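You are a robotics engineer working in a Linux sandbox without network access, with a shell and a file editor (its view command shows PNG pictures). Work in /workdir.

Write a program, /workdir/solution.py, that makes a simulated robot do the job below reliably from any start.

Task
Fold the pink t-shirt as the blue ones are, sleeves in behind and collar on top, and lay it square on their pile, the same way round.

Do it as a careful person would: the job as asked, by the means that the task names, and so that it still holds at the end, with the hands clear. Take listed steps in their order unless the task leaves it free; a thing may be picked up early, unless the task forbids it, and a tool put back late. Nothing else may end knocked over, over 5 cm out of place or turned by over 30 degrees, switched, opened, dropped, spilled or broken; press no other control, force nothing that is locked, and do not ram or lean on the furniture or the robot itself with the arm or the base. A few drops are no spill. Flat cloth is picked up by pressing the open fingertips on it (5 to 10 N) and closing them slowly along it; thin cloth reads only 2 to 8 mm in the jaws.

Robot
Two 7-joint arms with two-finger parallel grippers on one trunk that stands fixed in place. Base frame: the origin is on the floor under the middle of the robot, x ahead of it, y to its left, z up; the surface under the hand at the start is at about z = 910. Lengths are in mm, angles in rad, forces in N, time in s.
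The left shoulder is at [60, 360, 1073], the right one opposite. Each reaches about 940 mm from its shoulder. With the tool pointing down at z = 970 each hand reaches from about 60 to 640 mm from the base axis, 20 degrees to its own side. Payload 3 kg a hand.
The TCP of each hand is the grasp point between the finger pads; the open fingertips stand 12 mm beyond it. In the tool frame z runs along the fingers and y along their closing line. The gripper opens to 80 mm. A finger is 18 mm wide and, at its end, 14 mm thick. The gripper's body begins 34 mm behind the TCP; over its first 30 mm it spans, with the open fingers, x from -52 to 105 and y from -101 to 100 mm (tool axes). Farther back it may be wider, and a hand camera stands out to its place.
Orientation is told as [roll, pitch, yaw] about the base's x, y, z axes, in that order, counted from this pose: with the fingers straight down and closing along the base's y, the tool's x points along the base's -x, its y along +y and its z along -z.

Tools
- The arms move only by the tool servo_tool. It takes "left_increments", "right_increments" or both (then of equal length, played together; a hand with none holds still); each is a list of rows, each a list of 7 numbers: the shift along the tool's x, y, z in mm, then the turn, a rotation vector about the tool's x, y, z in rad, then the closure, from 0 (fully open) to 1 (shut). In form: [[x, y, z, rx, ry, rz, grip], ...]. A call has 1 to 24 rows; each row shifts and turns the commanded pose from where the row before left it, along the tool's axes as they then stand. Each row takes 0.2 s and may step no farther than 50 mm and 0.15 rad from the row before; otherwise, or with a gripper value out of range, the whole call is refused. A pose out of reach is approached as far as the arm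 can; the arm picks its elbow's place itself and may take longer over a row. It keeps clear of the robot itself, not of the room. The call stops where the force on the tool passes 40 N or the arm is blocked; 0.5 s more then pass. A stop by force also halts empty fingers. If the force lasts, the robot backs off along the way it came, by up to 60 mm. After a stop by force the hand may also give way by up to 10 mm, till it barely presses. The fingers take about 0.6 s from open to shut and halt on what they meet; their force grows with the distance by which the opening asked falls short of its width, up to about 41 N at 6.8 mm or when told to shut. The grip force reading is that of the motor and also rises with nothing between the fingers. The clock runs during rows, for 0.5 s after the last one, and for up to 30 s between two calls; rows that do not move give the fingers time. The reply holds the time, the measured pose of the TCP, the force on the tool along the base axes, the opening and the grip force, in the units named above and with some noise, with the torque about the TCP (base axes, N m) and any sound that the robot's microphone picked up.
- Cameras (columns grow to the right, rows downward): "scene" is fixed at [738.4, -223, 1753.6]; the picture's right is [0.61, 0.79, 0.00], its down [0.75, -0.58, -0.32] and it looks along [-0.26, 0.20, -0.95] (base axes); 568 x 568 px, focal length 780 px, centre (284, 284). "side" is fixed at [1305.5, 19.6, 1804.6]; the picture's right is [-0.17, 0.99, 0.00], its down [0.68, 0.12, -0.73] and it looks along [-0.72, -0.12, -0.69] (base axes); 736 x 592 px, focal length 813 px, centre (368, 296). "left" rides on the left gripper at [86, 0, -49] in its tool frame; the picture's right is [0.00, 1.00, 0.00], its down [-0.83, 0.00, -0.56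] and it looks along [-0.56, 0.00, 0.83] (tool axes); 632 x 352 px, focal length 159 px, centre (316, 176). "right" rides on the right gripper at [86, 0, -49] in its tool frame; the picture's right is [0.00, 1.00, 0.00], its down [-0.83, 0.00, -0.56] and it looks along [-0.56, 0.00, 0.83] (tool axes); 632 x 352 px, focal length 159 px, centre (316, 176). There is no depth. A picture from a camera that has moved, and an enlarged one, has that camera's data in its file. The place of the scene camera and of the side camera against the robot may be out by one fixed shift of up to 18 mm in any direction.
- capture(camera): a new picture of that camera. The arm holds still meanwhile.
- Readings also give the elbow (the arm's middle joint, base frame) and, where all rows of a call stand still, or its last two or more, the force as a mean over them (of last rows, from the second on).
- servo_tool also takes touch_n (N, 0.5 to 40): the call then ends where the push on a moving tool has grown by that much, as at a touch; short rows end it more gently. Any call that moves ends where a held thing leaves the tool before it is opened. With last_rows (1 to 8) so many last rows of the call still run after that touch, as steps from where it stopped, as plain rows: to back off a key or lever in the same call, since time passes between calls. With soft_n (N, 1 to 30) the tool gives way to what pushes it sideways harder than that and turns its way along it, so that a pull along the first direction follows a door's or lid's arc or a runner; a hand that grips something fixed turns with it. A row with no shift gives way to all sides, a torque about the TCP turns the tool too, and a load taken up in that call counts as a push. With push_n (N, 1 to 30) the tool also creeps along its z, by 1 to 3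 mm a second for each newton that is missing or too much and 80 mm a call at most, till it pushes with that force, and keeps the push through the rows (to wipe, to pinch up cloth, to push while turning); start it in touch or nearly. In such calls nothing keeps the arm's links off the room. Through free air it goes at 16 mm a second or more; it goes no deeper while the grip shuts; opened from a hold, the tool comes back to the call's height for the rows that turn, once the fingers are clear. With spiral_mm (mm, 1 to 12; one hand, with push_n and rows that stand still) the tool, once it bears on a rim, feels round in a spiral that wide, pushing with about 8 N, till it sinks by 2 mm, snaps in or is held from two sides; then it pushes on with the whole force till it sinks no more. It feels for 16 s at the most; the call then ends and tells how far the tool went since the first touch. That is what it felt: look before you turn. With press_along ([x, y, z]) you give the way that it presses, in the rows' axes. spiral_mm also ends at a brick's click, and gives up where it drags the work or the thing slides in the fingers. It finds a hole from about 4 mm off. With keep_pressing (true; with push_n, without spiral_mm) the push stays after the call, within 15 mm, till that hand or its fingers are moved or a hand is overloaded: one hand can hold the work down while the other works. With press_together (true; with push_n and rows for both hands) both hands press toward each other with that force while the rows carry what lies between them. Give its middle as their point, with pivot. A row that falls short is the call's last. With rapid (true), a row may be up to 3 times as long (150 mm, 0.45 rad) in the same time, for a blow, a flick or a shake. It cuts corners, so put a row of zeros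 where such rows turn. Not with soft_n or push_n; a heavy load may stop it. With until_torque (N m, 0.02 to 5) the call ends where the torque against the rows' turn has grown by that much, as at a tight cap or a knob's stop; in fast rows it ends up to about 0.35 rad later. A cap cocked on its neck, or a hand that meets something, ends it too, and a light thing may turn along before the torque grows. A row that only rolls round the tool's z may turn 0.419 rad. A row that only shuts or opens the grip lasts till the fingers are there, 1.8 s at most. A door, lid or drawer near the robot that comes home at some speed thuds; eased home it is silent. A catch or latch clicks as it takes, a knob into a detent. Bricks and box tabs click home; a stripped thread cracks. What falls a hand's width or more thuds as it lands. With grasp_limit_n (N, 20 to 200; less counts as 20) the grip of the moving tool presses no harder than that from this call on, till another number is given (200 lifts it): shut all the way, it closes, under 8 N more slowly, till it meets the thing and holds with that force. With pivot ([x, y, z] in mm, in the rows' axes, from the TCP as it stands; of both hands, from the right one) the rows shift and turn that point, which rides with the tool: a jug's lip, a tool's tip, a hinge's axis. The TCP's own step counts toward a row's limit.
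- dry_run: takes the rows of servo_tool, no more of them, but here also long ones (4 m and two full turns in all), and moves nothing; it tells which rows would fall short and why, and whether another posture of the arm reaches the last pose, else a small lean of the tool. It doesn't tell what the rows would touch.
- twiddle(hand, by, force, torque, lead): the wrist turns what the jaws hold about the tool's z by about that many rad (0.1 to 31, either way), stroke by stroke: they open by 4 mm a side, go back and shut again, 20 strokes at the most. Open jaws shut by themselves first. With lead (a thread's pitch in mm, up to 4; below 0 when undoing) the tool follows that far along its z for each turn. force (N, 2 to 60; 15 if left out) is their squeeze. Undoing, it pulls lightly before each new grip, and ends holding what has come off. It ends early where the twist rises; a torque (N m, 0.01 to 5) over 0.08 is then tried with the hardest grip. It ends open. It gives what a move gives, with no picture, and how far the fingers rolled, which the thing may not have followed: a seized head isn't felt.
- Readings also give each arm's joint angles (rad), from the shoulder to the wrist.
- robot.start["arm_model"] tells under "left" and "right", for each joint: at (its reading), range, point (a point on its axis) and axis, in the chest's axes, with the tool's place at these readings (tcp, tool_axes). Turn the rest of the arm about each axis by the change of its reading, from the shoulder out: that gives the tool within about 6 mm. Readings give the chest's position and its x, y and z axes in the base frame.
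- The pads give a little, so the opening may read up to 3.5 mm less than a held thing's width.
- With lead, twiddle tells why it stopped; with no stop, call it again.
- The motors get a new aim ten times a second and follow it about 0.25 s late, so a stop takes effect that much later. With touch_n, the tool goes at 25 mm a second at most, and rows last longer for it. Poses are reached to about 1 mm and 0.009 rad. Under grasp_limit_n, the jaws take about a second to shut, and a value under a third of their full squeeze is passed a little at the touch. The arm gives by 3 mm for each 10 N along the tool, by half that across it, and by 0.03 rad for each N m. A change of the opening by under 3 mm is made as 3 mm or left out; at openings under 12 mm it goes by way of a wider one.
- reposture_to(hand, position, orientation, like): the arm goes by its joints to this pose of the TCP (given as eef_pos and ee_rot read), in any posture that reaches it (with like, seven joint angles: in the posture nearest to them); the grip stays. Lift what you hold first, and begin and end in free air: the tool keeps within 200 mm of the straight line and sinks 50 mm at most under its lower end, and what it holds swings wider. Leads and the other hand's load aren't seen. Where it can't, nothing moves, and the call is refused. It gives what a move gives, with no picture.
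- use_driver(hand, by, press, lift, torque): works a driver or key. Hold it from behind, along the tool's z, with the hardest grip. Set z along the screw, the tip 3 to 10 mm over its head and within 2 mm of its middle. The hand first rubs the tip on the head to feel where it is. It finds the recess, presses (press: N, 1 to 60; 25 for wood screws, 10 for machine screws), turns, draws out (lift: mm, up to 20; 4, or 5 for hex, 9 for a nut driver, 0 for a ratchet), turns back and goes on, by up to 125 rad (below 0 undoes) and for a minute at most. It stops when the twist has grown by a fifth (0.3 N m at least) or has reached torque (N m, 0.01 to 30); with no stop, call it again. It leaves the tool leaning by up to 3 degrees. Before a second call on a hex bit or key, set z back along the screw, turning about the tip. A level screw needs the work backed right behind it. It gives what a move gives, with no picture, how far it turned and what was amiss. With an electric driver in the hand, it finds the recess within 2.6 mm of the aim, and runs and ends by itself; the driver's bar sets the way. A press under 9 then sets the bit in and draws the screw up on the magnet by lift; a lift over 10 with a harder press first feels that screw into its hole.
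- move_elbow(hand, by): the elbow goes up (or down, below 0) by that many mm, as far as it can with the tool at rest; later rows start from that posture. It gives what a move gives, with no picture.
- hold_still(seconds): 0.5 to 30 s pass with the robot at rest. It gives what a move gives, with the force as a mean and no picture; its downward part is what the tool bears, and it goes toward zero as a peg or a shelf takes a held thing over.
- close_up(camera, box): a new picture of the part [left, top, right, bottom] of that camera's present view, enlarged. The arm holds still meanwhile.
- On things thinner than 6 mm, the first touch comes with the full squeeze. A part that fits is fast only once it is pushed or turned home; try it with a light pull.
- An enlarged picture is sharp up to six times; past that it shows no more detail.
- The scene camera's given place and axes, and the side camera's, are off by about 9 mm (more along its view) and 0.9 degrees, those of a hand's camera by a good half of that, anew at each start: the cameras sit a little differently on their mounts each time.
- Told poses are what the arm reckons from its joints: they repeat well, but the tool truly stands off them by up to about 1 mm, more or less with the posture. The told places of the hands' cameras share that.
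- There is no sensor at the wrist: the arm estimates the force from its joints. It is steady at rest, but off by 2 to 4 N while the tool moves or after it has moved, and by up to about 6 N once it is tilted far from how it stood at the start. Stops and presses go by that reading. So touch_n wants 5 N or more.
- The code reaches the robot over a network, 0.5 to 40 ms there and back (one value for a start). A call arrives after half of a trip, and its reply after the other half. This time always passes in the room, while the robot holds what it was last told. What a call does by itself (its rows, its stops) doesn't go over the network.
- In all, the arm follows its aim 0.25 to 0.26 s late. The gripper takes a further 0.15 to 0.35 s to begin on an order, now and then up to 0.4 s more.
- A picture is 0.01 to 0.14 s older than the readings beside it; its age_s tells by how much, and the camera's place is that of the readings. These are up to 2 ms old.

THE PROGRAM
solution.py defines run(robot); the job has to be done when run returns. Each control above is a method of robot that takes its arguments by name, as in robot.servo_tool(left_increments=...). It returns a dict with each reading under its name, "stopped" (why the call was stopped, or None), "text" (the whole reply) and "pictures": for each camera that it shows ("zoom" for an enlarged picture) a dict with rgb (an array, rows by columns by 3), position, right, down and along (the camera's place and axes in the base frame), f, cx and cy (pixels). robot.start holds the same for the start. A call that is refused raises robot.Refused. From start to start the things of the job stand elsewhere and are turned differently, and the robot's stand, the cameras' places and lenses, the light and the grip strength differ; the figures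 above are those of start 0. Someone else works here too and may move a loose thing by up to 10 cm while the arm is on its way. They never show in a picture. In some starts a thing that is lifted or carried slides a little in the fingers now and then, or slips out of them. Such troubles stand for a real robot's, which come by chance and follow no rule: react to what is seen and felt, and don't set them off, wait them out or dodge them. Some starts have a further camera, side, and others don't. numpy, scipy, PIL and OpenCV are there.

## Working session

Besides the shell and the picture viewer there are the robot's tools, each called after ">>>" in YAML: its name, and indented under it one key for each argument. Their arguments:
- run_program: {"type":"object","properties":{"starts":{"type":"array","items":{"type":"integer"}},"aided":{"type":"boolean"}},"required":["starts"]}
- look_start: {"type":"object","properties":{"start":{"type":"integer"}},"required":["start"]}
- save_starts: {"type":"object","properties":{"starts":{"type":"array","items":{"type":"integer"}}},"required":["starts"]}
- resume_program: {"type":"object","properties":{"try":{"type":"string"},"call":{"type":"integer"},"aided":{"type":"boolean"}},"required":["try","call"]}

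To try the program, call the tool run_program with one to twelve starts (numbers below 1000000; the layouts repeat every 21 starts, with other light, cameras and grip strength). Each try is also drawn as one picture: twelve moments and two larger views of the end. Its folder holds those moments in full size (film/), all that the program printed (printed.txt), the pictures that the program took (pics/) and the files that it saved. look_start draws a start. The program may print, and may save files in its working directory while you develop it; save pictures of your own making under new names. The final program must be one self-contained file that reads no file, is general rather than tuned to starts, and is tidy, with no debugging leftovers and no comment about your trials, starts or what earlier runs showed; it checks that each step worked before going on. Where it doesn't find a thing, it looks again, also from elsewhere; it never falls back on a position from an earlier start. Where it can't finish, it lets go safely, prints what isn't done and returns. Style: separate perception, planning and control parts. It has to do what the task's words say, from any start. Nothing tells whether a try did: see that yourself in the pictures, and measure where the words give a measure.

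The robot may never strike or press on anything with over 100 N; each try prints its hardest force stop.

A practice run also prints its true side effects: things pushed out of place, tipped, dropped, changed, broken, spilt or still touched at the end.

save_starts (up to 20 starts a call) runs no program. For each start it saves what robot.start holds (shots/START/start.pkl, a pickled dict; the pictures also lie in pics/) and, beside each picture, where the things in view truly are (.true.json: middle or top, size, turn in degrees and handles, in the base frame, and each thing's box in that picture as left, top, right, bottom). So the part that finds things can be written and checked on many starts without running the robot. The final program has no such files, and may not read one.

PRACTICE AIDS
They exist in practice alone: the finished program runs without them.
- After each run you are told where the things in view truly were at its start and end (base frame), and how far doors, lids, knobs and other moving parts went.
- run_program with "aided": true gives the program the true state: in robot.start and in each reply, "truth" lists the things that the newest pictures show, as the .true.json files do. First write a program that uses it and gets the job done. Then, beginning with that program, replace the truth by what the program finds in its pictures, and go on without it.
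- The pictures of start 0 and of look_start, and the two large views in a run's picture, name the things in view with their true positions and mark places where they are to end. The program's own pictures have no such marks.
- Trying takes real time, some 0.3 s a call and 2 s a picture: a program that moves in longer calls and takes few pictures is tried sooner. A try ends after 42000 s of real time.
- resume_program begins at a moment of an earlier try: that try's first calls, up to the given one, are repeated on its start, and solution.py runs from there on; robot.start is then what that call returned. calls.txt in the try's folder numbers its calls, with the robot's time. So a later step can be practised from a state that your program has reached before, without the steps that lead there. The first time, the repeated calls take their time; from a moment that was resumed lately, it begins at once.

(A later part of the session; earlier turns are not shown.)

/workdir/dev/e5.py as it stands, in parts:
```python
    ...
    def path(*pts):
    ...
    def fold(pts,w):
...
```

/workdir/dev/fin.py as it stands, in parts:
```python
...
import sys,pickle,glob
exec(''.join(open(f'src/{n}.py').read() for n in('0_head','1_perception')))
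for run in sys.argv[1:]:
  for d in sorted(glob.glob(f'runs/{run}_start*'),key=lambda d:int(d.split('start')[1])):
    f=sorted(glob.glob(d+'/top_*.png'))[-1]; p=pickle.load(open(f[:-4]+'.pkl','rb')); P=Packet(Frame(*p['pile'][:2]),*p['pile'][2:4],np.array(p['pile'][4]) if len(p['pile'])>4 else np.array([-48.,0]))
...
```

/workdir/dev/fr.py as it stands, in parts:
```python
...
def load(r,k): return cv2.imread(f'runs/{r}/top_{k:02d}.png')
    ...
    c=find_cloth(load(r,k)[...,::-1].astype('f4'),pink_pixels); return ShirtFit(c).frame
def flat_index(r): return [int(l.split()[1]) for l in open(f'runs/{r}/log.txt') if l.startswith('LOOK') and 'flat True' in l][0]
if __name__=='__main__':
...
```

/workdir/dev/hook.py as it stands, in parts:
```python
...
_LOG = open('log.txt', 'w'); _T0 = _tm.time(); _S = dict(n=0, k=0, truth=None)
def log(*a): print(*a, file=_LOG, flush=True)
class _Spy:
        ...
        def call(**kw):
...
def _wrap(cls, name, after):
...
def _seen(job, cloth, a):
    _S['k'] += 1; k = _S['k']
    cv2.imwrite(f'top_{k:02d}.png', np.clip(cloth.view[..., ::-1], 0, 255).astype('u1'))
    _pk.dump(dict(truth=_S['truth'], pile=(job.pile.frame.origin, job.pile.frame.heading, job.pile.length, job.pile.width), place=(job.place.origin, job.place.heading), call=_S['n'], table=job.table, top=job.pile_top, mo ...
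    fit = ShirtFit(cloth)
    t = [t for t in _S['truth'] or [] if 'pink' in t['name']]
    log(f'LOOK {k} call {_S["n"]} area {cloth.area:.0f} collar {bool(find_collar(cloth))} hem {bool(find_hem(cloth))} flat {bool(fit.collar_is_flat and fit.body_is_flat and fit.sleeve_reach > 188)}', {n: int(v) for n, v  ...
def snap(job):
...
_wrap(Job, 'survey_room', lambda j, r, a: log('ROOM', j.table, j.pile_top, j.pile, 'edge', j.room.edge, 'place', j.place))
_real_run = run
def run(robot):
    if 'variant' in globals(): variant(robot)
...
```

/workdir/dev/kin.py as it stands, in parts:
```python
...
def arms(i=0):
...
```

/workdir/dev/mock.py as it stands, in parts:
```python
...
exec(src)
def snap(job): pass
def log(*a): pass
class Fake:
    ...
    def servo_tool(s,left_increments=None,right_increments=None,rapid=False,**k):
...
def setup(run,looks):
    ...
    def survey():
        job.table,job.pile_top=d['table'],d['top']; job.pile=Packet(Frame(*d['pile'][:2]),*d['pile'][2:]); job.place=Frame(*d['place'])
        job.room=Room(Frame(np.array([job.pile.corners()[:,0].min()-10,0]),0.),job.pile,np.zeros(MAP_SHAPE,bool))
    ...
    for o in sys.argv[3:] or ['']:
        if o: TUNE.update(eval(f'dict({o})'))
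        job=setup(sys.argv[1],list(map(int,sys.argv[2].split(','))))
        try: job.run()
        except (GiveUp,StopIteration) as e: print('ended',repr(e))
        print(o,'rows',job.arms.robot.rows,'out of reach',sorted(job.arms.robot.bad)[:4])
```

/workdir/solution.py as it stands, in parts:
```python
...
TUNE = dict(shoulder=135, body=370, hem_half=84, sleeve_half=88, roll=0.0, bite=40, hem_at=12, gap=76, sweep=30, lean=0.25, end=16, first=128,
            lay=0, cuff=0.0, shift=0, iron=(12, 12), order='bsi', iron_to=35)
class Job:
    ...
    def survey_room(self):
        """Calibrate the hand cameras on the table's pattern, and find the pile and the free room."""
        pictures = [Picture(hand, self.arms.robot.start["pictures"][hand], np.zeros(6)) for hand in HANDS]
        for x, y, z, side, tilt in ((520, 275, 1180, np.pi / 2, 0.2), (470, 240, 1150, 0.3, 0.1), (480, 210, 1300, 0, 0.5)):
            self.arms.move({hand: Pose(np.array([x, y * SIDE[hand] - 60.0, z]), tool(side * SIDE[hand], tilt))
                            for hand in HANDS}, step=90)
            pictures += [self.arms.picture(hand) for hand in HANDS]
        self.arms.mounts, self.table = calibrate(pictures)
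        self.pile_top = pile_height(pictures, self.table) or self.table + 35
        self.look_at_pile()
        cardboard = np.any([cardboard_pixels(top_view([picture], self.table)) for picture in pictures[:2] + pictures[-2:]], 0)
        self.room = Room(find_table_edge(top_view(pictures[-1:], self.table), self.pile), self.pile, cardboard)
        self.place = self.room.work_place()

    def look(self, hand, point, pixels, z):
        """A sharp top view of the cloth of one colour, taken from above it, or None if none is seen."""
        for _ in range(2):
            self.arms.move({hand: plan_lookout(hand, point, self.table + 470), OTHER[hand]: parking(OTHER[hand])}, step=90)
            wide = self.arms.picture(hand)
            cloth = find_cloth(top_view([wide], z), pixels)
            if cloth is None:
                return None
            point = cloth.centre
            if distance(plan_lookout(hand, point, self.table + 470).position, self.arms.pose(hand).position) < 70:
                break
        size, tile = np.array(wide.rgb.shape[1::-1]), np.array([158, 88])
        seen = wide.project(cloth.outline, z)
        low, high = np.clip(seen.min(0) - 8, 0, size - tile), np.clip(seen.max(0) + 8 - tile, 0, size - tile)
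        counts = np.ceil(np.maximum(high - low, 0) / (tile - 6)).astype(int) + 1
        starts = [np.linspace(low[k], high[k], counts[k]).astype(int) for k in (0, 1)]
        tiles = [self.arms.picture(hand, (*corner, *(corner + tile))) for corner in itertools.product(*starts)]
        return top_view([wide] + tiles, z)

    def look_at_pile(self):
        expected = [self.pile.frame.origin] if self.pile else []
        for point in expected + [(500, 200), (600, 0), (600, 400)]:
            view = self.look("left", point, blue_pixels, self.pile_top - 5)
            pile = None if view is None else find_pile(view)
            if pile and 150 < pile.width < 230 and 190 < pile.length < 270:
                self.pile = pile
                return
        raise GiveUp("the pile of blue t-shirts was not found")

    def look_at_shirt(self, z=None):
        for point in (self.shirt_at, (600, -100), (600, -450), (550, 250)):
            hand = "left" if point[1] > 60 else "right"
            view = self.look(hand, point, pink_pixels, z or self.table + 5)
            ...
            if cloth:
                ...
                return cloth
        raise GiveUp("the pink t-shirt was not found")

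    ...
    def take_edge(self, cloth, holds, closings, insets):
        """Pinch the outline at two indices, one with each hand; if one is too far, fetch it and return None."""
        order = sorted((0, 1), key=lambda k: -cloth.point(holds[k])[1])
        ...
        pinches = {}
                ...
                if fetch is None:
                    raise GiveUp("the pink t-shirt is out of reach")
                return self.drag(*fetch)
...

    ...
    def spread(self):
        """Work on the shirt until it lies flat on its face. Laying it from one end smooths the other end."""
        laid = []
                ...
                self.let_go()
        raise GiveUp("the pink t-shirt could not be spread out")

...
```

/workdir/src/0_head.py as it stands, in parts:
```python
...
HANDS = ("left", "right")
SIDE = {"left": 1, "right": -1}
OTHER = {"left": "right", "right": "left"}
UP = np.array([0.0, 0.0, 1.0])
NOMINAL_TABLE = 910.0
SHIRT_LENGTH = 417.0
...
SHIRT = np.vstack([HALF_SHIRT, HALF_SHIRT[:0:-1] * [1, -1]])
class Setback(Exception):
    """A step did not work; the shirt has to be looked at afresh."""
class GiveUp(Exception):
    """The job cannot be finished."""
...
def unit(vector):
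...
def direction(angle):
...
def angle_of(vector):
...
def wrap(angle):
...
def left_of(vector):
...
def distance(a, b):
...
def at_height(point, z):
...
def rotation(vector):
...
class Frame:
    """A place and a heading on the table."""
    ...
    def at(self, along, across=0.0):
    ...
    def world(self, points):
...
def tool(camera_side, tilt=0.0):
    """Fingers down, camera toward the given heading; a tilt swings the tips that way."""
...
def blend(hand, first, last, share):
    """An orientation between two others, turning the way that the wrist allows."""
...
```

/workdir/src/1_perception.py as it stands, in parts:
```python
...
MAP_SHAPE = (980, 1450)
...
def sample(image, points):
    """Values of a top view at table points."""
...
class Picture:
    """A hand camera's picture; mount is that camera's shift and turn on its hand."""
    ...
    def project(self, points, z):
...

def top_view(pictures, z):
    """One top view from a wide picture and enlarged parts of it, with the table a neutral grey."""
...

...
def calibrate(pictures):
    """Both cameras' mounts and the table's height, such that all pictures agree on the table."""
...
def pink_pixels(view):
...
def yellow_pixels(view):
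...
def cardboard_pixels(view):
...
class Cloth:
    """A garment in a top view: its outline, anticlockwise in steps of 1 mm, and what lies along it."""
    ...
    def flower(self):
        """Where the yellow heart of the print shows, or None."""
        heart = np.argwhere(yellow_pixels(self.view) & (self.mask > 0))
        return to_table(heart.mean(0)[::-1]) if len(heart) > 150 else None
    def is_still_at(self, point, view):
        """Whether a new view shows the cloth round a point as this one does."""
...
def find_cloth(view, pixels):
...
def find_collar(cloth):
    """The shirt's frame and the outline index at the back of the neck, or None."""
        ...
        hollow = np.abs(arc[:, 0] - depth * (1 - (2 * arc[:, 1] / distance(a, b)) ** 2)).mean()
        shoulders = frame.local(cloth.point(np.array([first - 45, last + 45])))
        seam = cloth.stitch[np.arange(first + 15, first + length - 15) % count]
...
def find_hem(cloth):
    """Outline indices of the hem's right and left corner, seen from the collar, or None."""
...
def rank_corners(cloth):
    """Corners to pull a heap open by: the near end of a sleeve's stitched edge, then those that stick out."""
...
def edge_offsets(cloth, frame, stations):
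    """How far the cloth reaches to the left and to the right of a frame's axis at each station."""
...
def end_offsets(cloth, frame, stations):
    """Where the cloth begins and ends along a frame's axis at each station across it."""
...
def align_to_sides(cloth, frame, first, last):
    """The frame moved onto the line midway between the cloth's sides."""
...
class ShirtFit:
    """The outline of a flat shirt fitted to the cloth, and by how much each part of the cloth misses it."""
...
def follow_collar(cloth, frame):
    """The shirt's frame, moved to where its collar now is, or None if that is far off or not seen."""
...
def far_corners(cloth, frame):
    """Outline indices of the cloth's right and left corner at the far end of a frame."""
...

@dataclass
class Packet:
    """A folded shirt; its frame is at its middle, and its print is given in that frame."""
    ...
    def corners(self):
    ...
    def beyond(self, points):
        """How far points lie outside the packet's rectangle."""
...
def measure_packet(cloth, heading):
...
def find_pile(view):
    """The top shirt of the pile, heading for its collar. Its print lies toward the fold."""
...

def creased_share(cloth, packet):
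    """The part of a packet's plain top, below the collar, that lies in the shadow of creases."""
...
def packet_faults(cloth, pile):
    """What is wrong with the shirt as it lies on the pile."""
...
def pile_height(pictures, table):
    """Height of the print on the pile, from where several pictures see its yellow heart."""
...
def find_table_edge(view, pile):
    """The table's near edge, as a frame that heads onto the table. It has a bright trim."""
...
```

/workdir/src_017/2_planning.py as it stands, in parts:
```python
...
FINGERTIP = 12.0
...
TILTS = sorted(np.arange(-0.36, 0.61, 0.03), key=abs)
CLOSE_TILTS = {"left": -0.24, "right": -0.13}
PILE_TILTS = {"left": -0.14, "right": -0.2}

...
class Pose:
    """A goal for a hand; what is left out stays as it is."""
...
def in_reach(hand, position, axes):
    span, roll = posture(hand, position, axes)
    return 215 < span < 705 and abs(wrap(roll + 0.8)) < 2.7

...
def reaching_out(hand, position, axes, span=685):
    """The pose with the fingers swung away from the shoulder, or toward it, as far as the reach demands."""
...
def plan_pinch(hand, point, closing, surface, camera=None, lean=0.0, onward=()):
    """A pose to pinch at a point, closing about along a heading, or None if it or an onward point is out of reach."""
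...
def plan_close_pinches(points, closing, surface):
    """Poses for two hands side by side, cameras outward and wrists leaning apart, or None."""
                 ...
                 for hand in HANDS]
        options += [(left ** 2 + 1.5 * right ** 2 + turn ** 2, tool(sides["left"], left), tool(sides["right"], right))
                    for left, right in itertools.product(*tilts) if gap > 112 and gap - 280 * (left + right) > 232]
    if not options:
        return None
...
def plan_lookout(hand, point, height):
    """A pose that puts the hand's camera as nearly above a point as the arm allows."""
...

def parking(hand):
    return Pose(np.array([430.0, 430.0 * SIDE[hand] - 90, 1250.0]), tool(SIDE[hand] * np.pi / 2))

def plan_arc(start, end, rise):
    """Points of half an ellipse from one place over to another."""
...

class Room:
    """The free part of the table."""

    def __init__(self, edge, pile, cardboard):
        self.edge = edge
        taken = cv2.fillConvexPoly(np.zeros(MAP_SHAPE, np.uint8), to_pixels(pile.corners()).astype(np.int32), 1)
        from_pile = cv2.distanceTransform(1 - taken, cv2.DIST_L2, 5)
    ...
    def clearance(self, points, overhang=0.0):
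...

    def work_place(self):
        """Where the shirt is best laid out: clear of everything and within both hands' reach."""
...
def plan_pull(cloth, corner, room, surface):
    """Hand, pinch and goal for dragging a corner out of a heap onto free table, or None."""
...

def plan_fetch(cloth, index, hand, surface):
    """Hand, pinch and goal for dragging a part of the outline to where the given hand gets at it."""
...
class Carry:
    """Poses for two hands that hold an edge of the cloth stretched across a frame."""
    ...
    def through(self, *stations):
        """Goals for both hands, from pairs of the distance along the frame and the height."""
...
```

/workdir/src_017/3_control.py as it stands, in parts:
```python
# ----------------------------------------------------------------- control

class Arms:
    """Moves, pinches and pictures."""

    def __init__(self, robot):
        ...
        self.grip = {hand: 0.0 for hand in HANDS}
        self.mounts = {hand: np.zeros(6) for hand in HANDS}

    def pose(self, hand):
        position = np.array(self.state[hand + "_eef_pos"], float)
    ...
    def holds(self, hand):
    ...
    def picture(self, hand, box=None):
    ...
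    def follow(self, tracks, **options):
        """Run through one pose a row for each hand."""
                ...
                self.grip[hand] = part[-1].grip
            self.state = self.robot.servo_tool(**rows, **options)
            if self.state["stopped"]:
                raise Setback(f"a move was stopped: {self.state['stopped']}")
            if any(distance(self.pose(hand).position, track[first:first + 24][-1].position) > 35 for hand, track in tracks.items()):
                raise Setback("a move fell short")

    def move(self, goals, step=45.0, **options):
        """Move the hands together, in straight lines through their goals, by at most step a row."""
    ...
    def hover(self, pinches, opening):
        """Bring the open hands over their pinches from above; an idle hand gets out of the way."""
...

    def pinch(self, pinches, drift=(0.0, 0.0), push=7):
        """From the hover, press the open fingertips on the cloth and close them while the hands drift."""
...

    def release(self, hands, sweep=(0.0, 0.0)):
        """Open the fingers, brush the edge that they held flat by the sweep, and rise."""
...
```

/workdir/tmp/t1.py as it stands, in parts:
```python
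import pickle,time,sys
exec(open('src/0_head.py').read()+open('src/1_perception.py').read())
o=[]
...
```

```bash
cd /workdir && python3 - <<'E'
p=open('src/1_perception.py').read()
p=p.replace("heart = np.argwhere(yellow_pixels(self.view) & (self.mask > 0))","heart = np.argwhere(yellow_pixels(self.view) & (self.depth > -30))")
open('src/1_perception.py','w').write(p)

p=open('src/2_planning.py').read()
p=p.replace("abs(wrap(roll + 0.8)) < 2.7","abs(wrap(roll + 0.8)) < 2.45")
p=p.replace('''        options += [(left ** 2 + 1.5 * right ** 2 + turn ** 2, tool(sides["left"], left), tool(sides["right"], right))
                    for left, right in itertools.product(*tilts) if gap > 112 and gap - 280 * (left + right) > 232]
''','''        for left, right in itertools.product(*tilts):
            wrists = gap - 280 * (left + right)
            if gap > 112 and wrists > 232:
                cost = left ** 2 + 1.5 * right ** 2 + turn ** 2 + max(0.0, 254 - wrists) / 150
                options.append((cost, tool(sides["left"], left), tool(sides["right"], right)))
''')
p=p.replace('CLOSE_TILTS = {"left": -0.24, "right": -0.13}','CLOSE_TILTS = {"left": -0.25, "right": -0.16}')
p=p.replace('''    def __init__(self, edge, pile, cardboard):
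        self.edge = edge
''','''    def __init__(self, edge, pile, cardboard):
        self.edge, self.cardboard = edge, cardboard
''')
p=p.replace('''def plan_fetch(''','''def plan_side_fold(cloth, frame, side):
    """What one side of the face-down shirt needs next, as a name and the point on its outline, or None."""
    stations = np.arange(30.0, 401.0, 5)
    reach = edge_offsets(cloth, frame, stations)[side]
    at_hem = stations == HEM_HOLD
    if reach[at_hem][0] > 122:
        return "hem", frame.at(HEM_HOLD, SIDE[side] * reach[at_hem][0])
    local = frame.local(cloth.outline) * [1, SIDE[side]]
    if reach[stations < 190].max() > 125:
        along, across = local[np.where(local[:, 0] < 190, local @ [-0.35, 1], -np.inf).argmax()]
        return "sleeve", frame.at(along + 8, SIDE[side] * across)
    if reach.max() > WIDEST:
        bulge = np.average(stations, weights=np.maximum(reach - reach.max() + 6, 0))
        return "bulge", frame.at(np.clip(bulge, 60, 385), SIDE[side] * reach.max())
    return None


def plan_side_pinch(side, spot, closing, surface, goal):
    """The hand and pose that do best at a side of the shirt: upright, and closing along the given heading."""
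    options = [(hand, plan_pinch(hand, spot, closing, surface, onward=[goal])) for hand in (side, OTHER[side])]
    return min((option for option in options if option[1]), default=None,
               key=lambda option: round(option[1].axes[2, 2] - 0.3 * abs(option[1].axes[:2, 1] @ direction(closing)), 2))


def plan_fetch(''')
p=p.replace('''PILE_TILTS = {''','''HEM_HOLD, HEM_FOLD, SLEEVE_FOLD, SLEEVE_PULL, WIDEST = 370.0, 86.0, 84.0, 25.0, 98.0
HEM_LANDING, FOLD_CREEP, FOLD_FLOP = 54.0, 17.0, 42.0
PILE_TILTS = {''')
open('src/2_planning.py','w').write(p)

c=open('src/3_control.py').read()
c=c.replace('''        self.mounts = {hand: np.zeros(6) for hand in HANDS}
''','''        self.mounts = {hand: np.zeros(6) for hand in HANDS}
        self.pinched = {}
''')
c=c.replace('''            self.state = self.robot.servo_tool(**rows, **options)
''','''            try:
                self.state = self.robot.servo_tool(**rows, **options)
            except self.robot.Refused as reason:
                raise Setback(f"a move was refused: {reason}") from None
''')
a=c.index("    def pinch("); b=c.index("    def release")
c=c[:a]+'''    def pinch(self, pinches, drift):
        """From the hover, press the open fingertips on the cloth and close them while the hands drift."""
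        self.pinched = pinches
        self.move({hand: Pose(pose.position + 8 * UP, pose.axes) for hand, pose in pinches.items()}, step=25)
        self.follow({hand: [self.pose(hand)] * 3 for hand in pinches}, push_n=PINCH_PUSH)
        try:
            self.follow({hand: self.closing(hand, 8, drift) for hand in pinches}, push_n=PINCH_PUSH)
        except Setback:
            # Cloth that buckles between the fingers can pass for a lost grip and end the call.
            self.follow({hand: self.closing(hand, 1, (0.0, 0.0)) for hand in pinches}, push_n=PINCH_PUSH)
        if not all(self.holds(hand) for hand in pinches):
            raise Setback("the fingers closed on nothing")

    def closing(self, hand, rows, drift):
        """A track that shuts the fingers over so many rows. A hair of motion keeps each row to its usual length."""
        now = self.pose(hand)
        return [Pose(now.position + at_height(drift, 0) * min(1, k / rows) + 0.8 * (k % 2) * now.axes[:, 0],
                     now.axes, now.grip + (1 - now.grip) * min(1, (k + 1) / rows)) for k in range(rows + 3)]

'''+c[b:]
c=c.replace('''# ----------------------------------------------------------------- control
''','''# ----------------------------------------------------------------- control

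PINCH_PUSH = 7.0

''')
open('src/3_control.py','w').write(c)
E
cat > src/4_job.py <<'E'
# --------------------------------------------------------------------- job

ATTEMPTS = 4
SPREADING_STEPS = 18
HEM_LAYS = {True: [(20, 490), (40, 360), (110, 240), (190, 140)], False: [(-40, 430), (80, 300), (200, 180)]}
FLING_FIRST, DRAG_STEP = False, 75


class Job:
    def __init__(self, robot):
        self.arms = Arms(robot)
        self.table = NOMINAL_TABLE
        self.pile = self.pile_top = self.room = self.place = None
        self.shirt_at = np.array([600.0, -100.0])

    def run(self):
        self.survey_room()
        for attempt in range(1, ATTEMPTS + 1):
            try:
                cloth, frame = self.fold_sides(*self.spread())
                frame = self.fold_in_half(cloth, frame)
                self.put_on_pile(frame)
                return self.check_result()
            except Setback as reason:
                if attempt == ATTEMPTS:
                    raise
                print(f"Starting over: {reason}.")
                self.let_go()

    # Looking

    def survey_room(self):
        """Calibrate the hand cameras on the table's pattern, and find the pile and the free room."""
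        pictures = [Picture(hand, self.arms.robot.start["pictures"][hand], np.zeros(6)) for hand in HANDS]
        for x, y, z, side, tilt in ((520, 275, 1180, np.pi / 2, 0.2), (470, 240, 1150, 0.3, 0.1), (480, 210, 1300, 0, 0.5)):
            self.arms.move({hand: Pose(np.array([x, y * SIDE[hand] - 60.0, z]), tool(side * SIDE[hand], tilt))
                            for hand in HANDS}, step=90)
            pictures += [self.arms.picture(hand) for hand in HANDS]
        self.arms.mounts, self.table = calibrate(pictures)
        self.pile_top = (pile_height(pictures, self.table) or self.table + 34) + 8
        self.look_at_pile()
        cardboard = np.any([cardboard_pixels(top_view([picture], self.table)) for picture in pictures[:2] + pictures[-2:]], 0)
        self.room = Room(find_table_edge(top_view(pictures[-1:], self.table), self.pile), self.pile, cardboard)
        self.place = self.room.work_place()

    def look(self, hand, point, pixels, z):
        """A sharp top view of the cloth of one colour, taken from above it, or None if none is seen."""
        for _ in range(2):
            self.arms.move({hand: plan_lookout(hand, point, self.table + 470), OTHER[hand]: parking(OTHER[hand])}, step=90)
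            wide = self.arms.picture(hand)
            cloth = find_cloth(top_view([wide], z), pixels)
            if cloth is None:
                return None
            point = cloth.centre
            if distance(plan_lookout(hand, point, self.table + 470).position, self.arms.pose(hand).position) < 70:
                break
        size, tile = np.array(wide.rgb.shape[1::-1]), np.array([158, 88])
        seen = wide.project(cloth.outline, z)
        low, high = np.clip(seen.min(0) - 8, 0, size - tile), np.clip(seen.max(0) + 8 - tile, 0, size - tile)
        counts = np.ceil(np.maximum(high - low, 0) / (tile - 6)).astype(int) + 1
        starts = [np.linspace(low[k], high[k], counts[k]).astype(int) for k in (0, 1)]
        tiles = [self.arms.picture(hand, (*corner, *(corner + tile))) for corner in itertools.product(*starts)]
        return top_view([wide] + tiles, z)

    def look_at_pile(self):
        expected = [self.pile.frame.origin] if self.pile else []
        for point in expected + [(500, 200), (600, 0), (600, 400)]:
            view = self.look("left", point, blue_pixels, self.pile_top - 13)
            pile = None if view is None else find_pile(view)
            if pile and 150 < pile.width < 230 and 190 < pile.length < 270:
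                return self.note_pile(pile)
        raise GiveUp("the pile of blue t-shirts was not found")

    def note_pile(self, pile):
        self.pile = pile
        if self.room:
            self.room = Room(self.room.edge, pile, self.room.cardboard)
            self.place = self.room.work_place()

    def look_at_shirt(self, z=None):
        for point in (self.shirt_at, (600, -100), (600, -450), (550, 250)):
            hand = "left" if point[1] > 60 else "right"
            view = self.look(hand, point, pink_pixels, z or self.table + 5)
            cloth = None if view is None else find_cloth(view, pink_pixels)
            if cloth:
                self.shirt_at = cloth.centre
                return cloth
        raise GiveUp("the pink t-shirt was not found")

    # Taking and letting go

    def take(self, cloth, pinches, opening=48, drift=(0.0, 0.0)):
        self.arms.hover(pinches, opening)
        for hand, pinch in pinches.items():
            view = top_view([self.arms.picture(hand)], pinch.position[2] - FINGERTIP + 5)
            if not cloth.is_still_at(pinch.position[:2], view):
                raise Setback("the pink t-shirt is not where it was seen")
        self.arms.pinch(pinches, drift)

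    def let_go(self):
        """Put down whatever is still held, back where it was taken or drawn out over the work place, and open the hands."""
        closed = [hand for hand in HANDS if self.arms.grip[hand] > 0.7]
        holding = [hand for hand in closed if self.arms.holds(hand)]
        try:
            if len(holding) == 1 and not is_near(self.arms.pose(holding[0]), self.arms.pinched[holding[0]]):
                self.draw_out(holding[0], holding[0])
            elif holding:
                back = {hand: self.arms.pinched[hand] for hand in closed}
                for rise in (70, 10):
                    self.arms.move({hand: Pose(pose.position + rise * UP, pose.axes) for hand, pose in back.items()}, step=30)
        except Setback as reason:
            print(f"Letting go where the hands are: {reason}.")
        closed = [hand for hand in HANDS if self.arms.grip[hand] > 0.7]
        if closed:
            self.arms.release(closed)

    def draw_out(self, hand, side):
        """Hang the shirt from one hand and lay it over the work place, with the held part at one side."""
        now, way = self.arms.pose(hand), SIDE[side]
        axes = tool(SIDE[hand] * np.pi / 2 + 0.3)
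        top = at_height(self.place.at(200, -50 * way), self.table + 500)
        end = at_height(self.place.at(100, (215 if side == hand else 150) * way), self.table + 25)
        self.arms.move({hand: reaching_out(hand, now.position + 30 * UP, now.axes), OTHER[hand]: parking(OTHER[hand])})
        self.arms.move({hand: [reaching_out(hand, point, axes) for point in (at_height(now.position, top[2]), top, end)]})
        self.shirt_at = self.place.at(150)

    # Spreading

    def drag(self, cloth, hand, pinch, goal):
        self.take(cloth, {hand: pinch}, 52)
        start, way = pinch.position[:2], unit((goal.position - pinch.position)[:2])
        self.arms.carry({hand: [Pose(at_height(start + 20 * way, self.table + 40)),
                                Pose(at_height(goal.position, self.table + 40), goal.axes),
                                Pose(at_height(goal.position, self.table + 20))]})
        self.arms.release([hand])
        self.shirt_at = self.shirt_at + (goal.position - pinch.position)[:2] / 2

    def pull_corner(self, cloth):
        for corner in rank_corners(cloth):
            pull = plan_pull(cloth, corner, self.room, self.table)
            if pull:
                return self.drag(cloth, *pull)
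        self.shake_out(cloth)

    def shake_out(self, cloth, corners=None, across=False):
        """Hang the shirt by a corner so that its folds fall open; across lays that corner at the other side."""
        for corner in corners or rank_corners(cloth) + list(range(0, len(cloth.outline), 40)):
            outward = cloth.outward(corner, 20)
            spot = cloth.point(corner) - 18 * outward
            surface = self.pile_top if self.pile.beyond(spot) < 30 else self.table
            side = "left" if (spot[1] > cloth.centre[1]) != across else "right"
            for hand in (side, OTHER[side]):
                pinch = plan_pinch(hand, spot, angle_of(outward), surface)
                if pinch:
                    self.take(cloth, {hand: pinch}, 52)
                    self.draw_out(hand, side)
                    return self.arms.release([hand])
        raise GiveUp("the pink t-shirt is out of reach")

    def take_edge(self, cloth, holds, closings, insets):
        """Pinch the outline at two indices, one with each hand; if one is too far, fetch it and return None."""
        order = sorted((0, 1), key=lambda k: -cloth.point(holds[k])[1])
        line = angle_of(cloth.point(holds[order[0]]) - cloth.point(holds[order[1]]))
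        pinches = {}
        for hand, k in zip(HANDS, order):
            spot = cloth.point(holds[k]) + insets[k]
            outside = line if hand == "left" else line + np.pi
            pinches[hand] = plan_pinch(hand, spot, closings[k], self.table, camera=outside, lean=-0.08)
            if pinches[hand] is None:
                fetch = plan_fetch(cloth, holds[k], hand, self.table)
                return self.drag(cloth, *fetch) if fetch else self.shake_out(cloth)
        self.take(cloth, pinches)
        return pinches

    def lift(self, carry, toward, along, z):
        first = {hand: Pose(self.arms.pose(hand).position + at_height(30 * toward, 80)) for hand in HANDS}
        self.arms.carry({hand: [first[hand], *route] for hand, route in carry.through((along, z)).items()})

    def lay_from_shoulders(self, cloth, collar):
        frame, neck = collar
        inward = frame.axes[0]
        pinches = self.take_edge(cloth, [neck - 135, neck + 135], [frame.heading] * 2, [12 * inward] * 2)
        if pinches is None:
            return False
        carry, z = Carry(pinches, self.place), self.table
        self.lift(carry, inward, 110, z + 490)
        self.arms.carry(carry.through((370, z + 490), (372, z + 450), (340, z + 340), (270, z + 220), (190, z + 120)), step=140)
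        self.arms.carry(carry.through((75, z + 50), (15, z + 22)))
        self.arms.release(HANDS)
        self.shirt_at = self.place.at(170)
        return True

    def lay_from_hem(self, cloth, hem, fling):
        across = unit(cloth.point(hem[1]) - cloth.point(hem[0]))
        inward = left_of(across)
        insets = [14 * inward + 14 * across, 14 * inward - 14 * across]
        pinches = self.take_edge(cloth, hem, [angle_of(inset) for inset in insets], insets)
        if pinches is None:
            return False
        width = distance(*(pinch.position for pinch in pinches.values()))
        carry, z = Carry(pinches, self.place, width + 10), self.table
        self.lift(carry, inward, 270, z + 490)
        if not fling:
            self.arms.carry(carry.through((-80, z + 480)))
        self.arms.carry(carry.through(*[(along, z + height) for along, height in HEM_LAYS[fling]]), step=140 if fling else DRAG_STEP)
        self.arms.carry(Carry(pinches, self.place, width).through((330, z + 60), (388, z + 22)))
        self.arms.release(HANDS)
        self.shirt_at = self.place.at(200)
        return True

    def spread(self):
        """Work on the shirt until it lies flat on its face. Laying it from one end smooths the other end."""
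        done = []
        for _ in range(SPREADING_STEPS):
            cloth = self.look_at_shirt()
            fit, hem, collar = ShirtFit(cloth), find_hem(cloth), find_collar(cloth)
            is_open, face_up, last = cloth.area > 95000, cloth.flower() is not None, done[-1] if done else None
            if is_open and not face_up and fit.is_flat and self.room.suits(fit.frame):
                return cloth, fit.frame
            try:
                if self.pile.beyond(cloth.outline).min() < -15 or (last in ("shoulders", "hem") and cloth.area < 85000):
                    self.shake_out(cloth)
                    done.append("shake")
                elif is_open and face_up and last in ("shoulders", "hem"):
                    self.shake_out(cloth, side_tips(cloth, self.place), across=True)
                    done.append("shake")
                elif is_open and (hem or last == "shoulders") and (
                        last == "shoulders" or not collar or (fit.body_is_flat and done[-2:] != ["hem"] * 2)):
                    fling = done.count("hem") % 2 != FLING_FIRST
                    done += ["hem"] * self.lay_from_hem(cloth, hem or far_corners(cloth, self.place), fling)
                elif collar:
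                    done += ["shoulders"] * self.lay_from_shoulders(cloth, collar)
                elif hem or (is_open and last == "hem" and done[-3:] != ["hem"] * 3):
                    done += ["hem"] * self.lay_from_hem(cloth, hem or far_corners(cloth, self.place), False)
                elif done[-3:] == ["pull"] * 3:
                    self.shake_out(cloth)
                    done.append("shake")
                else:
                    self.pull_corner(cloth)
                    done.append("pull")
            except Setback as reason:
                print(f"Looking again: {reason}.")
                self.let_go()
        raise GiveUp("the pink t-shirt could not be spread out")

    # Folding

    def flip_edge(self, cloth, frame, side, edge, fold, pull):
        """Pinch a side at a point of its outline and turn it over the fold line, pulling it toward the collar."""
        outward, bite, opening = SIDE[side] * frame.axes[1], 36, 44
        spot, anchor = edge - (bite - opening / 2) * outward, edge - bite * outward
        flap = max(SIDE[side] * frame.local(anchor)[1] - fold - 4, 10)
        goal = anchor - (2 * flap - 4) * outward - pull * frame.axes[0]
        choice = plan_side_pinch(side, spot, angle_of(outward), self.table, goal - 30 * outward)
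        if choice is None:
            raise Setback("a side of the shirt is out of reach")
        hand, pinch = choice
        self.take(cloth, {hand: pinch}, opening, -(opening / 2 - 2) * outward)
        arc = plan_arc(self.arms.pose(hand).position, at_height(goal, self.table + 30), max(0.5 * flap, 22))
        self.arms.carry({hand: [Pose(point) for point in arc]}, step=30)
        self.arms.release([hand], -40 * outward)

    def brush_in(self, frame, side, edge):
        """Roll a bulge in with the open fingertips, held just above the table."""
        along, across = frame.local(edge)
        start, end = frame.at(along, across + 22 * SIDE[side]), frame.at(along, 55 * SIDE[side])
        choice = plan_side_pinch(side, start, frame.heading, self.table, end)
        if choice:
            hand, pose = choice
            self.arms.hover({hand: pose}, 50)
            z = pose.position[2] + BRUSH
            self.arms.move({hand: [Pose(at_height(point, z + rise)) for point, rise in ((start, 0), (end, 4), (end, 70))]}, step=15)

    def fold_sides(self, cloth, frame):
        """Fold each side in at the hem, then its sleeve, and brush in what still bulges."""
        for _ in range(6):
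            steps = {side: plan_side_fold(cloth, frame, side) for side in HANDS}
            if not any(steps.values()):
                break
            try:
                for side, (part, edge) in [item for item in steps.items() if item[1]]:
                    if part == "bulge":
                        self.brush_in(frame, side, edge)
                    else:
                        self.flip_edge(cloth, frame, side, edge, *((HEM_FOLD, 0) if part == "hem" else (SLEEVE_FOLD, SLEEVE_PULL)))
            except Setback as reason:
                print(f"Looking again: {reason}.")
                self.let_go()
            cloth = self.look_at_shirt()
            frame = follow_collar(cloth, frame)
            if frame is None:
                raise Setback("the shirt was dragged out of shape")
        if not is_strip(cloth, frame):
            raise Setback("the sides do not lie straight")
        return cloth, frame

    def pinch_far_end(self, cloth, frame, roll):
        """Pinch the end away from the collar with both hands, near its corners."""
        outward, bite, opening = frame.axes[0], 40, 50
        end = end_offsets(cloth, frame, [0.0])[1][0]
        edges = edge_offsets(cloth, frame, [end - 40, end - 25])
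        left, right = edges["left"].mean(), edges["right"].mean()
        half_gap = np.clip((left + right) / 2 - 16, 69, 77)
        across = np.clip((left - right) / 2, -10, 10) + half_gap * np.array([1, -1])
        rims = end_offsets(cloth, frame, across * 0.85)[1]
        spots = {hand: frame.at(rim - bite + opening / 2, place) for hand, rim, place in zip(HANDS, rims, across)}
        pinches = plan_close_pinches(spots, frame.heading, self.table) if np.isfinite(rims).all() else None
        if pinches is None:
            raise Setback("the end of the shirt cannot be pinched")
        lean = rotation(at_height(frame.axes[1], 0) * roll)
        self.take(cloth, {hand: Pose(pose.position + 4 * UP, lean @ pose.axes) for hand, pose in pinches.items()},
                  opening, -(opening / 2 - 3) * outward)
        return pinches

    def fold_in_half(self, cloth, frame):
        """Bring the hem up to the shoulders. Gives the frame along the middle of the packet."""
        for _ in range(3):
            try:
                pinches = self.pinch_far_end(cloth, frame, 0.1)
                frame = align_to_sides(cloth, frame, 60, 380)
                collar = frame.local(cloth.outline)[:, 0].min()
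                goals = Carry(pinches, frame).through((collar + HEM_LANDING, self.table + 40))
                self.arms.carry({hand: plan_swing(hand, self.arms.pose(hand), goals[hand][0], 115) for hand in HANDS}, step=30)
                self.arms.release(HANDS, -35 * frame.axes[0])
                self.shirt_at = frame.at(110)
                return frame
            except Setback as reason:
                print(f"Looking again: {reason}.")
                self.let_go()
            cloth = self.look_at_shirt()
            frame = follow_collar(cloth, frame)
            if frame is None:
                break
            cloth, frame = self.fold_sides(cloth, frame)
        raise Setback("the shirt could not be folded in half")

    def take_packet(self, frame):
        """Check the half-folded shirt and pinch its fold. Gives the pinches, its frame and the length it will have."""
        for attempt in range(3):
            cloth = self.look_at_shirt(self.table + 12)
            packet = measure_packet(cloth, frame.heading)
            if not is_foldable(cloth, packet):
                raise Setback("the hem does not lie square on the shoulders")
            turn = wrap(packet.frame.heading - frame.heading)
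            middle = Frame(packet.frame.origin, frame.heading + (turn if abs(turn) > 0.1 else 0))
            try:
                pinches = self.pinch_far_end(cloth, middle, 0.0)
                self.arms.carry(Carry(pinches, middle).through((packet.length / 2 - 60, self.table + 90)), step=25)
                return pinches, middle, packet.length + FOLD_CREEP
            except Setback as reason:
                print(f"Looking again: {reason}.")
                self.let_go()
        raise Setback("the folded shirt could not be picked up")

    def put_on_pile(self, frame):
        """Hang the packet from its fold and lay it collar first, which turns its front to the top."""
        self.look_at_pile()
        pinches, frame, length = self.take_packet(frame)
        hanging = self.pile_top + length - 22
        self.arms.carry(Carry(pinches, frame).through((-40, self.table + length - 25), (-60, hanging + 25)), step=25)
        for _ in range(3):
            carry = Carry(pinches, self.pile.frame, tilts=PILE_TILTS)
            self.arms.carry(carry.through((length / 2 + 15, hanging + 20)), step=30)
            moved = moved_pile(top_view([self.arms.picture("right")], self.pile_top - 8), self.pile)
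            if moved is None:
                break
            self.note_pile(moved)
        self.shirt_at = self.pile.frame.origin
        self.arms.carry(carry.through((length / 2 + TOUCH, hanging), (FOLD_FLOP - length / 2, self.pile_top + 32)), step=20)
        self.arms.release(HANDS, -30 * self.pile.frame.axes[0])

    def check_result(self):
        faults = packet_faults(self.look_at_shirt(self.pile_top + 14), self.pile)
        if faults:
            raise Setback("the shirt lies on the pile, but " + " and ".join(faults))

    def stand_clear(self):
        self.let_go()
        self.arms.move({hand: parking(hand) for hand in HANDS})


def run(robot):
    job = Job(robot)
    try:
        job.run()
        print("The pink t-shirt is folded and lies on the pile.")
    except (GiveUp, Setback) as reason:
        print(f"Not done: {reason}.")
    try:
        job.stand_clear()
    except Setback as reason:
        print(f"The hands could not be moved clear: {reason}.")
E
python3 - <<'E'
p=open('/workdir/src/2_planning.py').read()
p=p.replace('''class Room:''','''def plan_swing(hand, start, goal, rise):
    """Poses along such an arc, turning evenly."""
    arc = plan_arc(start.position, goal.position, rise)
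    return [reaching_out(hand, point, blend(hand, start.axes, goal.axes, k / len(arc))) for k, point in enumerate(arc, 1)]


def is_near(pose, pinch):
    """Whether cloth taken at a pinch still lies on the table enough to be put back."""
    shift = pose.position - pinch.position
    return shift[2] < 200 and np.linalg.norm(shift[:2]) < 400


class Room:''')
p=p.replace('''    def work_place(self):''','''    def suits(self, frame):
        """Whether a flat shirt can be folded where it lies."""
        hem = {hand: frame.at(SHIRT_LENGTH - 15, 69 * side) for hand, side in SIDE.items()}
        return (abs(wrap(frame.heading - 0.4)) < 0.4 and self.clearance(frame.world(SHIRT[[0, 9, 10]]), 25).min() > 0
                and plan_close_pinches(hem, frame.heading, NOMINAL_TABLE) is not None)

    def work_place(self):''')
p=p.replace("HEM_LANDING, FOLD_CREEP, FOLD_FLOP = 54.0, 17.0, 42.0","HEM_LANDING, FOLD_CREEP, FOLD_FLOP, TOUCH, BRUSH = 54.0, 17.0, 42.0, 3.0, 13.0")
p=p.replace("def parking(hand):\n    return Pose(np.array([430.0, 430.0 * SIDE[hand] - 90, 1250.0]), tool(SIDE[hand] * np.pi / 2))","def parking(hand):\n    return Pose(np.array([430.0, 430.0 * SIDE[hand] - 90, 1250.0]), tool(SIDE[hand] * np.pi / 2), 0.6)")
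open('/workdir/src/2_planning.py','w').write(p)
p=open('/workdir/src/1_perception.py').read()
p=p.replace('''@dataclass
class Packet:''','''def side_tips(cloth, frame):
    """Outline indices of what sticks out most at the right and at the left of a frame's near half."""
    local = frame.local(cloth.outline)
    return [int((local @ [-0.4, side]).argmax()) for side in (-1, 1)]


def is_strip(cloth, frame):
    """Whether the shirt lies at its full length with both sides folded in."""
    reach = np.array(list(edge_offsets(cloth, frame, np.arange(50, 391, 10)).values()))
    hem = end_offsets(cloth, frame, [-50, 0, 50])[1]
    return reach.min() > 55 and reach.max() < 114 and np.abs(hem - SHIRT_LENGTH).max() < 28


@dataclass
class Packet:''')
p=p.replace('''def creased_share(''','''def moved_pile(view, pile):
    """The pile at its new place, if a view in which its print shows says that it was moved; else None."""
    seen = find_pile(view)
    if seen is None:
        return None
    flower = seen.frame.world(seen.flower)
    if distance(flower, pile.frame.world(pile.flower)) < 15:
        return None
    origin = Frame(flower, seen.frame.heading).world(-pile.flower)
    return Packet(Frame(origin, seen.frame.heading), pile.length, pile.width, pile.flower)


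def is_foldable(cloth, packet):
    """Whether the half-folded shirt is square enough to go on the pile."""
    return (185 < packet.length < 242 and 155 < packet.width < 218 and packet.beyond(cloth.outline).max() < 24
            and cloth.area > 0.82 * packet.length * packet.width)


def creased_share(''')
open('/workdir/src/1_perception.py','w').write(p)

h=open('/workdir/dev/hook.py').read()
h=h.replace("pile=(job.pile.frame.origin, job.pile.frame.heading, job.pile.length, job.pile.width)","pile=(job.pile.frame.origin, job.pile.frame.heading, job.pile.length, job.pile.width, job.pile.flower)")
h=h.replace("bool(fit.collar_is_flat and fit.body_is_flat and fit.sleeve_reach > 188)","bool(fit.is_flat)")
h=h.replace("_real_run = run\n",'''def _still(self, point, view, _f=Cloth.is_still_at):
    near = point + np.array(list(itertools.product(range(-48, 49, 4), repeat=2))); depth = sample(self.depth, near)
    pink = sample(pink_pixels(view).astype(np.uint8), near) > 0.5; ok = _f(self, point, view)
    log('STILL', ok, round(pink[depth > 8].mean(), 2), round(pink[depth < -20].mean(), 2) if (depth < -20).any() else None)
    if not ok: cv2.imwrite(f'still_{_S["n"]}.png', np.clip(view[..., ::-1], 0, 255).astype('u1'))
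    return ok or not _S.get('strict')
Cloth.is_still_at = _still
def _moved(view, pile, _f=moved_pile):
    seen = find_pile(view); r = _f(view, pile); cv2.imwrite(f'pile_{_S["n"]}.png', np.clip(view[..., ::-1], 0, 255).astype('u1'))
    log('PILE', seen and (pile.frame.local(seen.frame.world(seen.flower)) - pile.flower).round(1), seen and round(seen.frame.heading - pile.frame.heading, 3), r); return r
moved_pile = _moved
def print(*a): log('SETBACK', *a)
_wrap(Job, 'take_packet', lambda j, r, a: log('LENGTH', r[2]))
_wrap(Job, 'put_on_pile', lambda j, r, a: snap(j))
_real_run = run
''')
h=h.replace("def log(*a): print(*a, file=_LOG, flush=True)","def log(*a): _LOG.write(' '.join(map(str, a)) + '\\n'); _LOG.flush()")
open('/workdir/dev/hook.py','w').write(h)
m=open('/workdir/dev/mock.py').read()
m=m.replace("if o: TUNE.update(eval(f'dict({o})'))","if o: globals().update(eval(f'dict({o})'))")
m=m.replace("job.pile=Packet(Frame(*d['pile'][:2]),*d['pile'][2:])","job.pile=Packet(Frame(*d['pile'][:2]),*d['pile'][2:4],np.array([-48.,0])); job.arms.picture=lambda h:None")
m=m.replace("def snap(job): pass","def top_view(*a): return np.zeros(MAP_SHAPE+(3,),'f4')\nCloth.is_still_at=lambda *a:True")
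m=m.replace("except (GiveUp,StopIteration)","except (GiveUp,Setback,StopIteration)").replace("try: job.run()","try: job.run(); job.stand_clear()")
open('/workdir/dev/mock.py','w').write(m)
E
python3 - <<'E'
import pickle,glob
for f in sorted(glob.glob('/workdir/shots/*/start.pkl'),key=lambda f:int(f.split('/')[-2])):
    import json; t=json.load(open(glob.glob(f[:-9]+'pics/*scene*.true.json')[0])); t=t if isinstance(t,list) else t.get('things',t)
    print(f.split('/')[-2],[ [int(v) for v in x['centre'][:2]] for x in t if 'pink' in x['name'] or 'blue' in x['name']][:2],end='; ')
E
python3 dev/mock.py 017_start1 2,3,4,5,6,7,8,9,9,9,9,9 "" | cut -c1-250;python3 dev/mock.py 017_start18 1,2,3,4,5,6,7,8,9,10,10,1,10 "" | cut -c1-250
```

```text
0 [[701, -168], [497, 97]]; 1 [[603, -62], [429, 201]]; 2 [[658, -101], [424, 166]]; 3 [[691, -59], [461, 197]]; 4 [[570, -149], [501, 103]]; 5 [[677, -55], [435, 192]]; 6 [[613, -85], [480, 158]]; 7 [[701, -110], [471, 148]]; 8 [[681, -118], [542, 153]]; 9 [[566, -47], [426, 185]]; 10 [[571, 45], [457, 302]]; 11 [[667, 33], [407, 303]]; 12 [[700, -55], [468, 181]]; 13 [[621, -148], [516, 101]]; 14 [[678, -72], [418, 215]]; 15 [[668, -75], [454, 205]]; 16 [[662, 26], [464, 305]]; 17 [[610, -28], [458, 255]]; 18 [[717, -72], [536, 206]]; 19 [[626, -71], [458, 195]]; Starting over: the shirt was dragged out of shape.
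Looking again: a move fell short.
Looking again: a move fell short.
Looking again: a move fell short.
Looking again: a move fell short.
ended StopIteration()
 rows 418 out of reach []
Starting over: the shirt was dragged out of shape.
Looking again: a move fell short.
Looking again: a move fell short.
ended StopIteration()
 rows 525 out of reach [('left', (np.int64(750), np.int64(0), np.int64(950)), 705), ('left', (np.int64(750), np.int64(0), np.int64(950)), 707), ('left', (np.int64(750), np.int64(0), np.int64(1000)), 709)]
```

```bash
cd /workdir && cat > dev/chk.py <<'E'
import sys,pickle,glob,os
exec(''.join(open(f'src/{n}.py').read() for n in('0_head','1_perception','2_planning')))
for run in sys.argv[1:]:
  for d in sorted(glob.glob(f'runs/{run}_start*'),key=lambda d:int(d.split('start')[1])):
    ks=[int(l.split()[1]) for l in open(d+'/log.txt') if l.startswith('LOOK') and 'flat True' in l]
    if not ks: continue
    k0=ks[-1]; L=lambda k:find_cloth(cv2.imread(f'{d}/top_{k:02d}.png')[...,::-1].astype('f4'),pink_pixels)
    F=F0=ShirtFit(L(k0)).frame; o=[]
    for k in range(k0+1,k0+8):
        if not os.path.exists(f'{d}/top_{k:02d}.png'): break
        c=L(k)
        if c.area<55000:
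            P=measure_packet(c,F.heading); o.append(f'P {P.length:.0f}x{P.width:.0f} t{P.frame.heading-F.heading:.2f} o{P.beyond(c.outline).max():.0f} f{c.area/P.length/P.width:.2f} {is_foldable(c,P)}'); break
        G=follow_collar(c,F)
        if G is None: o.append('lost'); continue
        F=G; e=edge_offsets(c,F,np.arange(50,391,10)); st=[plan_side_fold(c,F,h) for h in HANDS]
        o.append(f"{F0.local(F.origin).round().astype(int)} "+' '.join(f"{e[h].min():.0f}-{e[h].max():.0f}{s[0][0]+str(int(F.local(s[1])[0])) if s else ''}" for h,s in zip(HANDS,st))+(' S' if is_strip(c,F) else ''))
    print(d[5:].replace('_start','s'),' | '.join(o))
E
python3 dev/chk.py 017
```

```text
017s0 [ 5 -4] 94-211s70 66-186s70 | [ 4 -2] 94-116b236 70-101b232 | [ 9 -4] 57-93 61-85 S | P 222x174 t-0.05 o2 f0.91 True
017s1 [ 5 10] 76-209s109 95-224s86 | [5 6] 83-101b239 91-109b151 S | [5 8] 77-89 93-111b94 S | P 222x197 t0.03 o2 f0.92 True
017s2 [ 2 -3] 85-219s126 93-233s126 | [ 2 -2] 85-107b239 85-110b288 S | [ 5 -4] 88-101b109 78-86 S | P 222x186 t0.01 o3 f0.93 True
017s3 [5 0] 88-234s122 86-197s89 | [ 7 -3] 107-124b87 84-123b83 | [13 -7] 90-121b75 75-123b63 | P 224x234 t0.09 o5 f0.86 False
017s4 [ 5 -5] 93-219s95 76-185s101 | [  3 -10] 84-96 71-84 S | [  3 -10] 84-95 72-84 S | [  3 -10] 85-95 71-84 S | [  3 -10] 84-95 71-85 S
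017s5 [-4 -3] 94-120b376 85-146h370 | [ 1 -2] 96-133h370 81-108b385 | [7 3] 46-127h370 76-110b380 | P 237x211 t0.04 o21 f0.86 True
017s6 [-2 -5] 95-118b370 89-135h370 | [ 2 -2] 95-117b357 88-102b242 | [ 6 -6] 99-111b384 55-90 | P 221x194 t0.01 o1 f0.94 True
017s8 [ 3 -7] 100-146h369 72-140h369 | [ 3 -6] 101-120b380 73-103b236 | [ 6 -9] 105-125h370 41-73 | P 238x195 t0.10 o7 f0.87 True
017s9 [4 2] 86-208s151 99-226s136 | [7 1] 54-158s108 99-206s139 | [ 1 20] 54-128s151 92-119b315 | P 242x210 t0.16 o28 f0.89 False
017s10 [5 3] 81-236s136 73-222s130 | [4 1] 83-100b144 71-110b116 S | [ 8 -1] 78-101b64 53-105b60 | P 218x204 t0.07 o3 f0.91 True
017s11 [ 9 -5] 93-249s114 71-237s129 | [12 -7] 96-108b263 74-105b60 S | [12 -6] 66-101b60 76-108b59 S | P 220x202 t0.02 o3 f0.92 True
017s18 [ 4 -4] 99-240s118 67-223s135 | [ 4 -4] 92-109b310 67-100b201 S | [ 4 -2] 81-103b371 71-96 S | P 227x184 t-0.07 o2 f0.91 True
```

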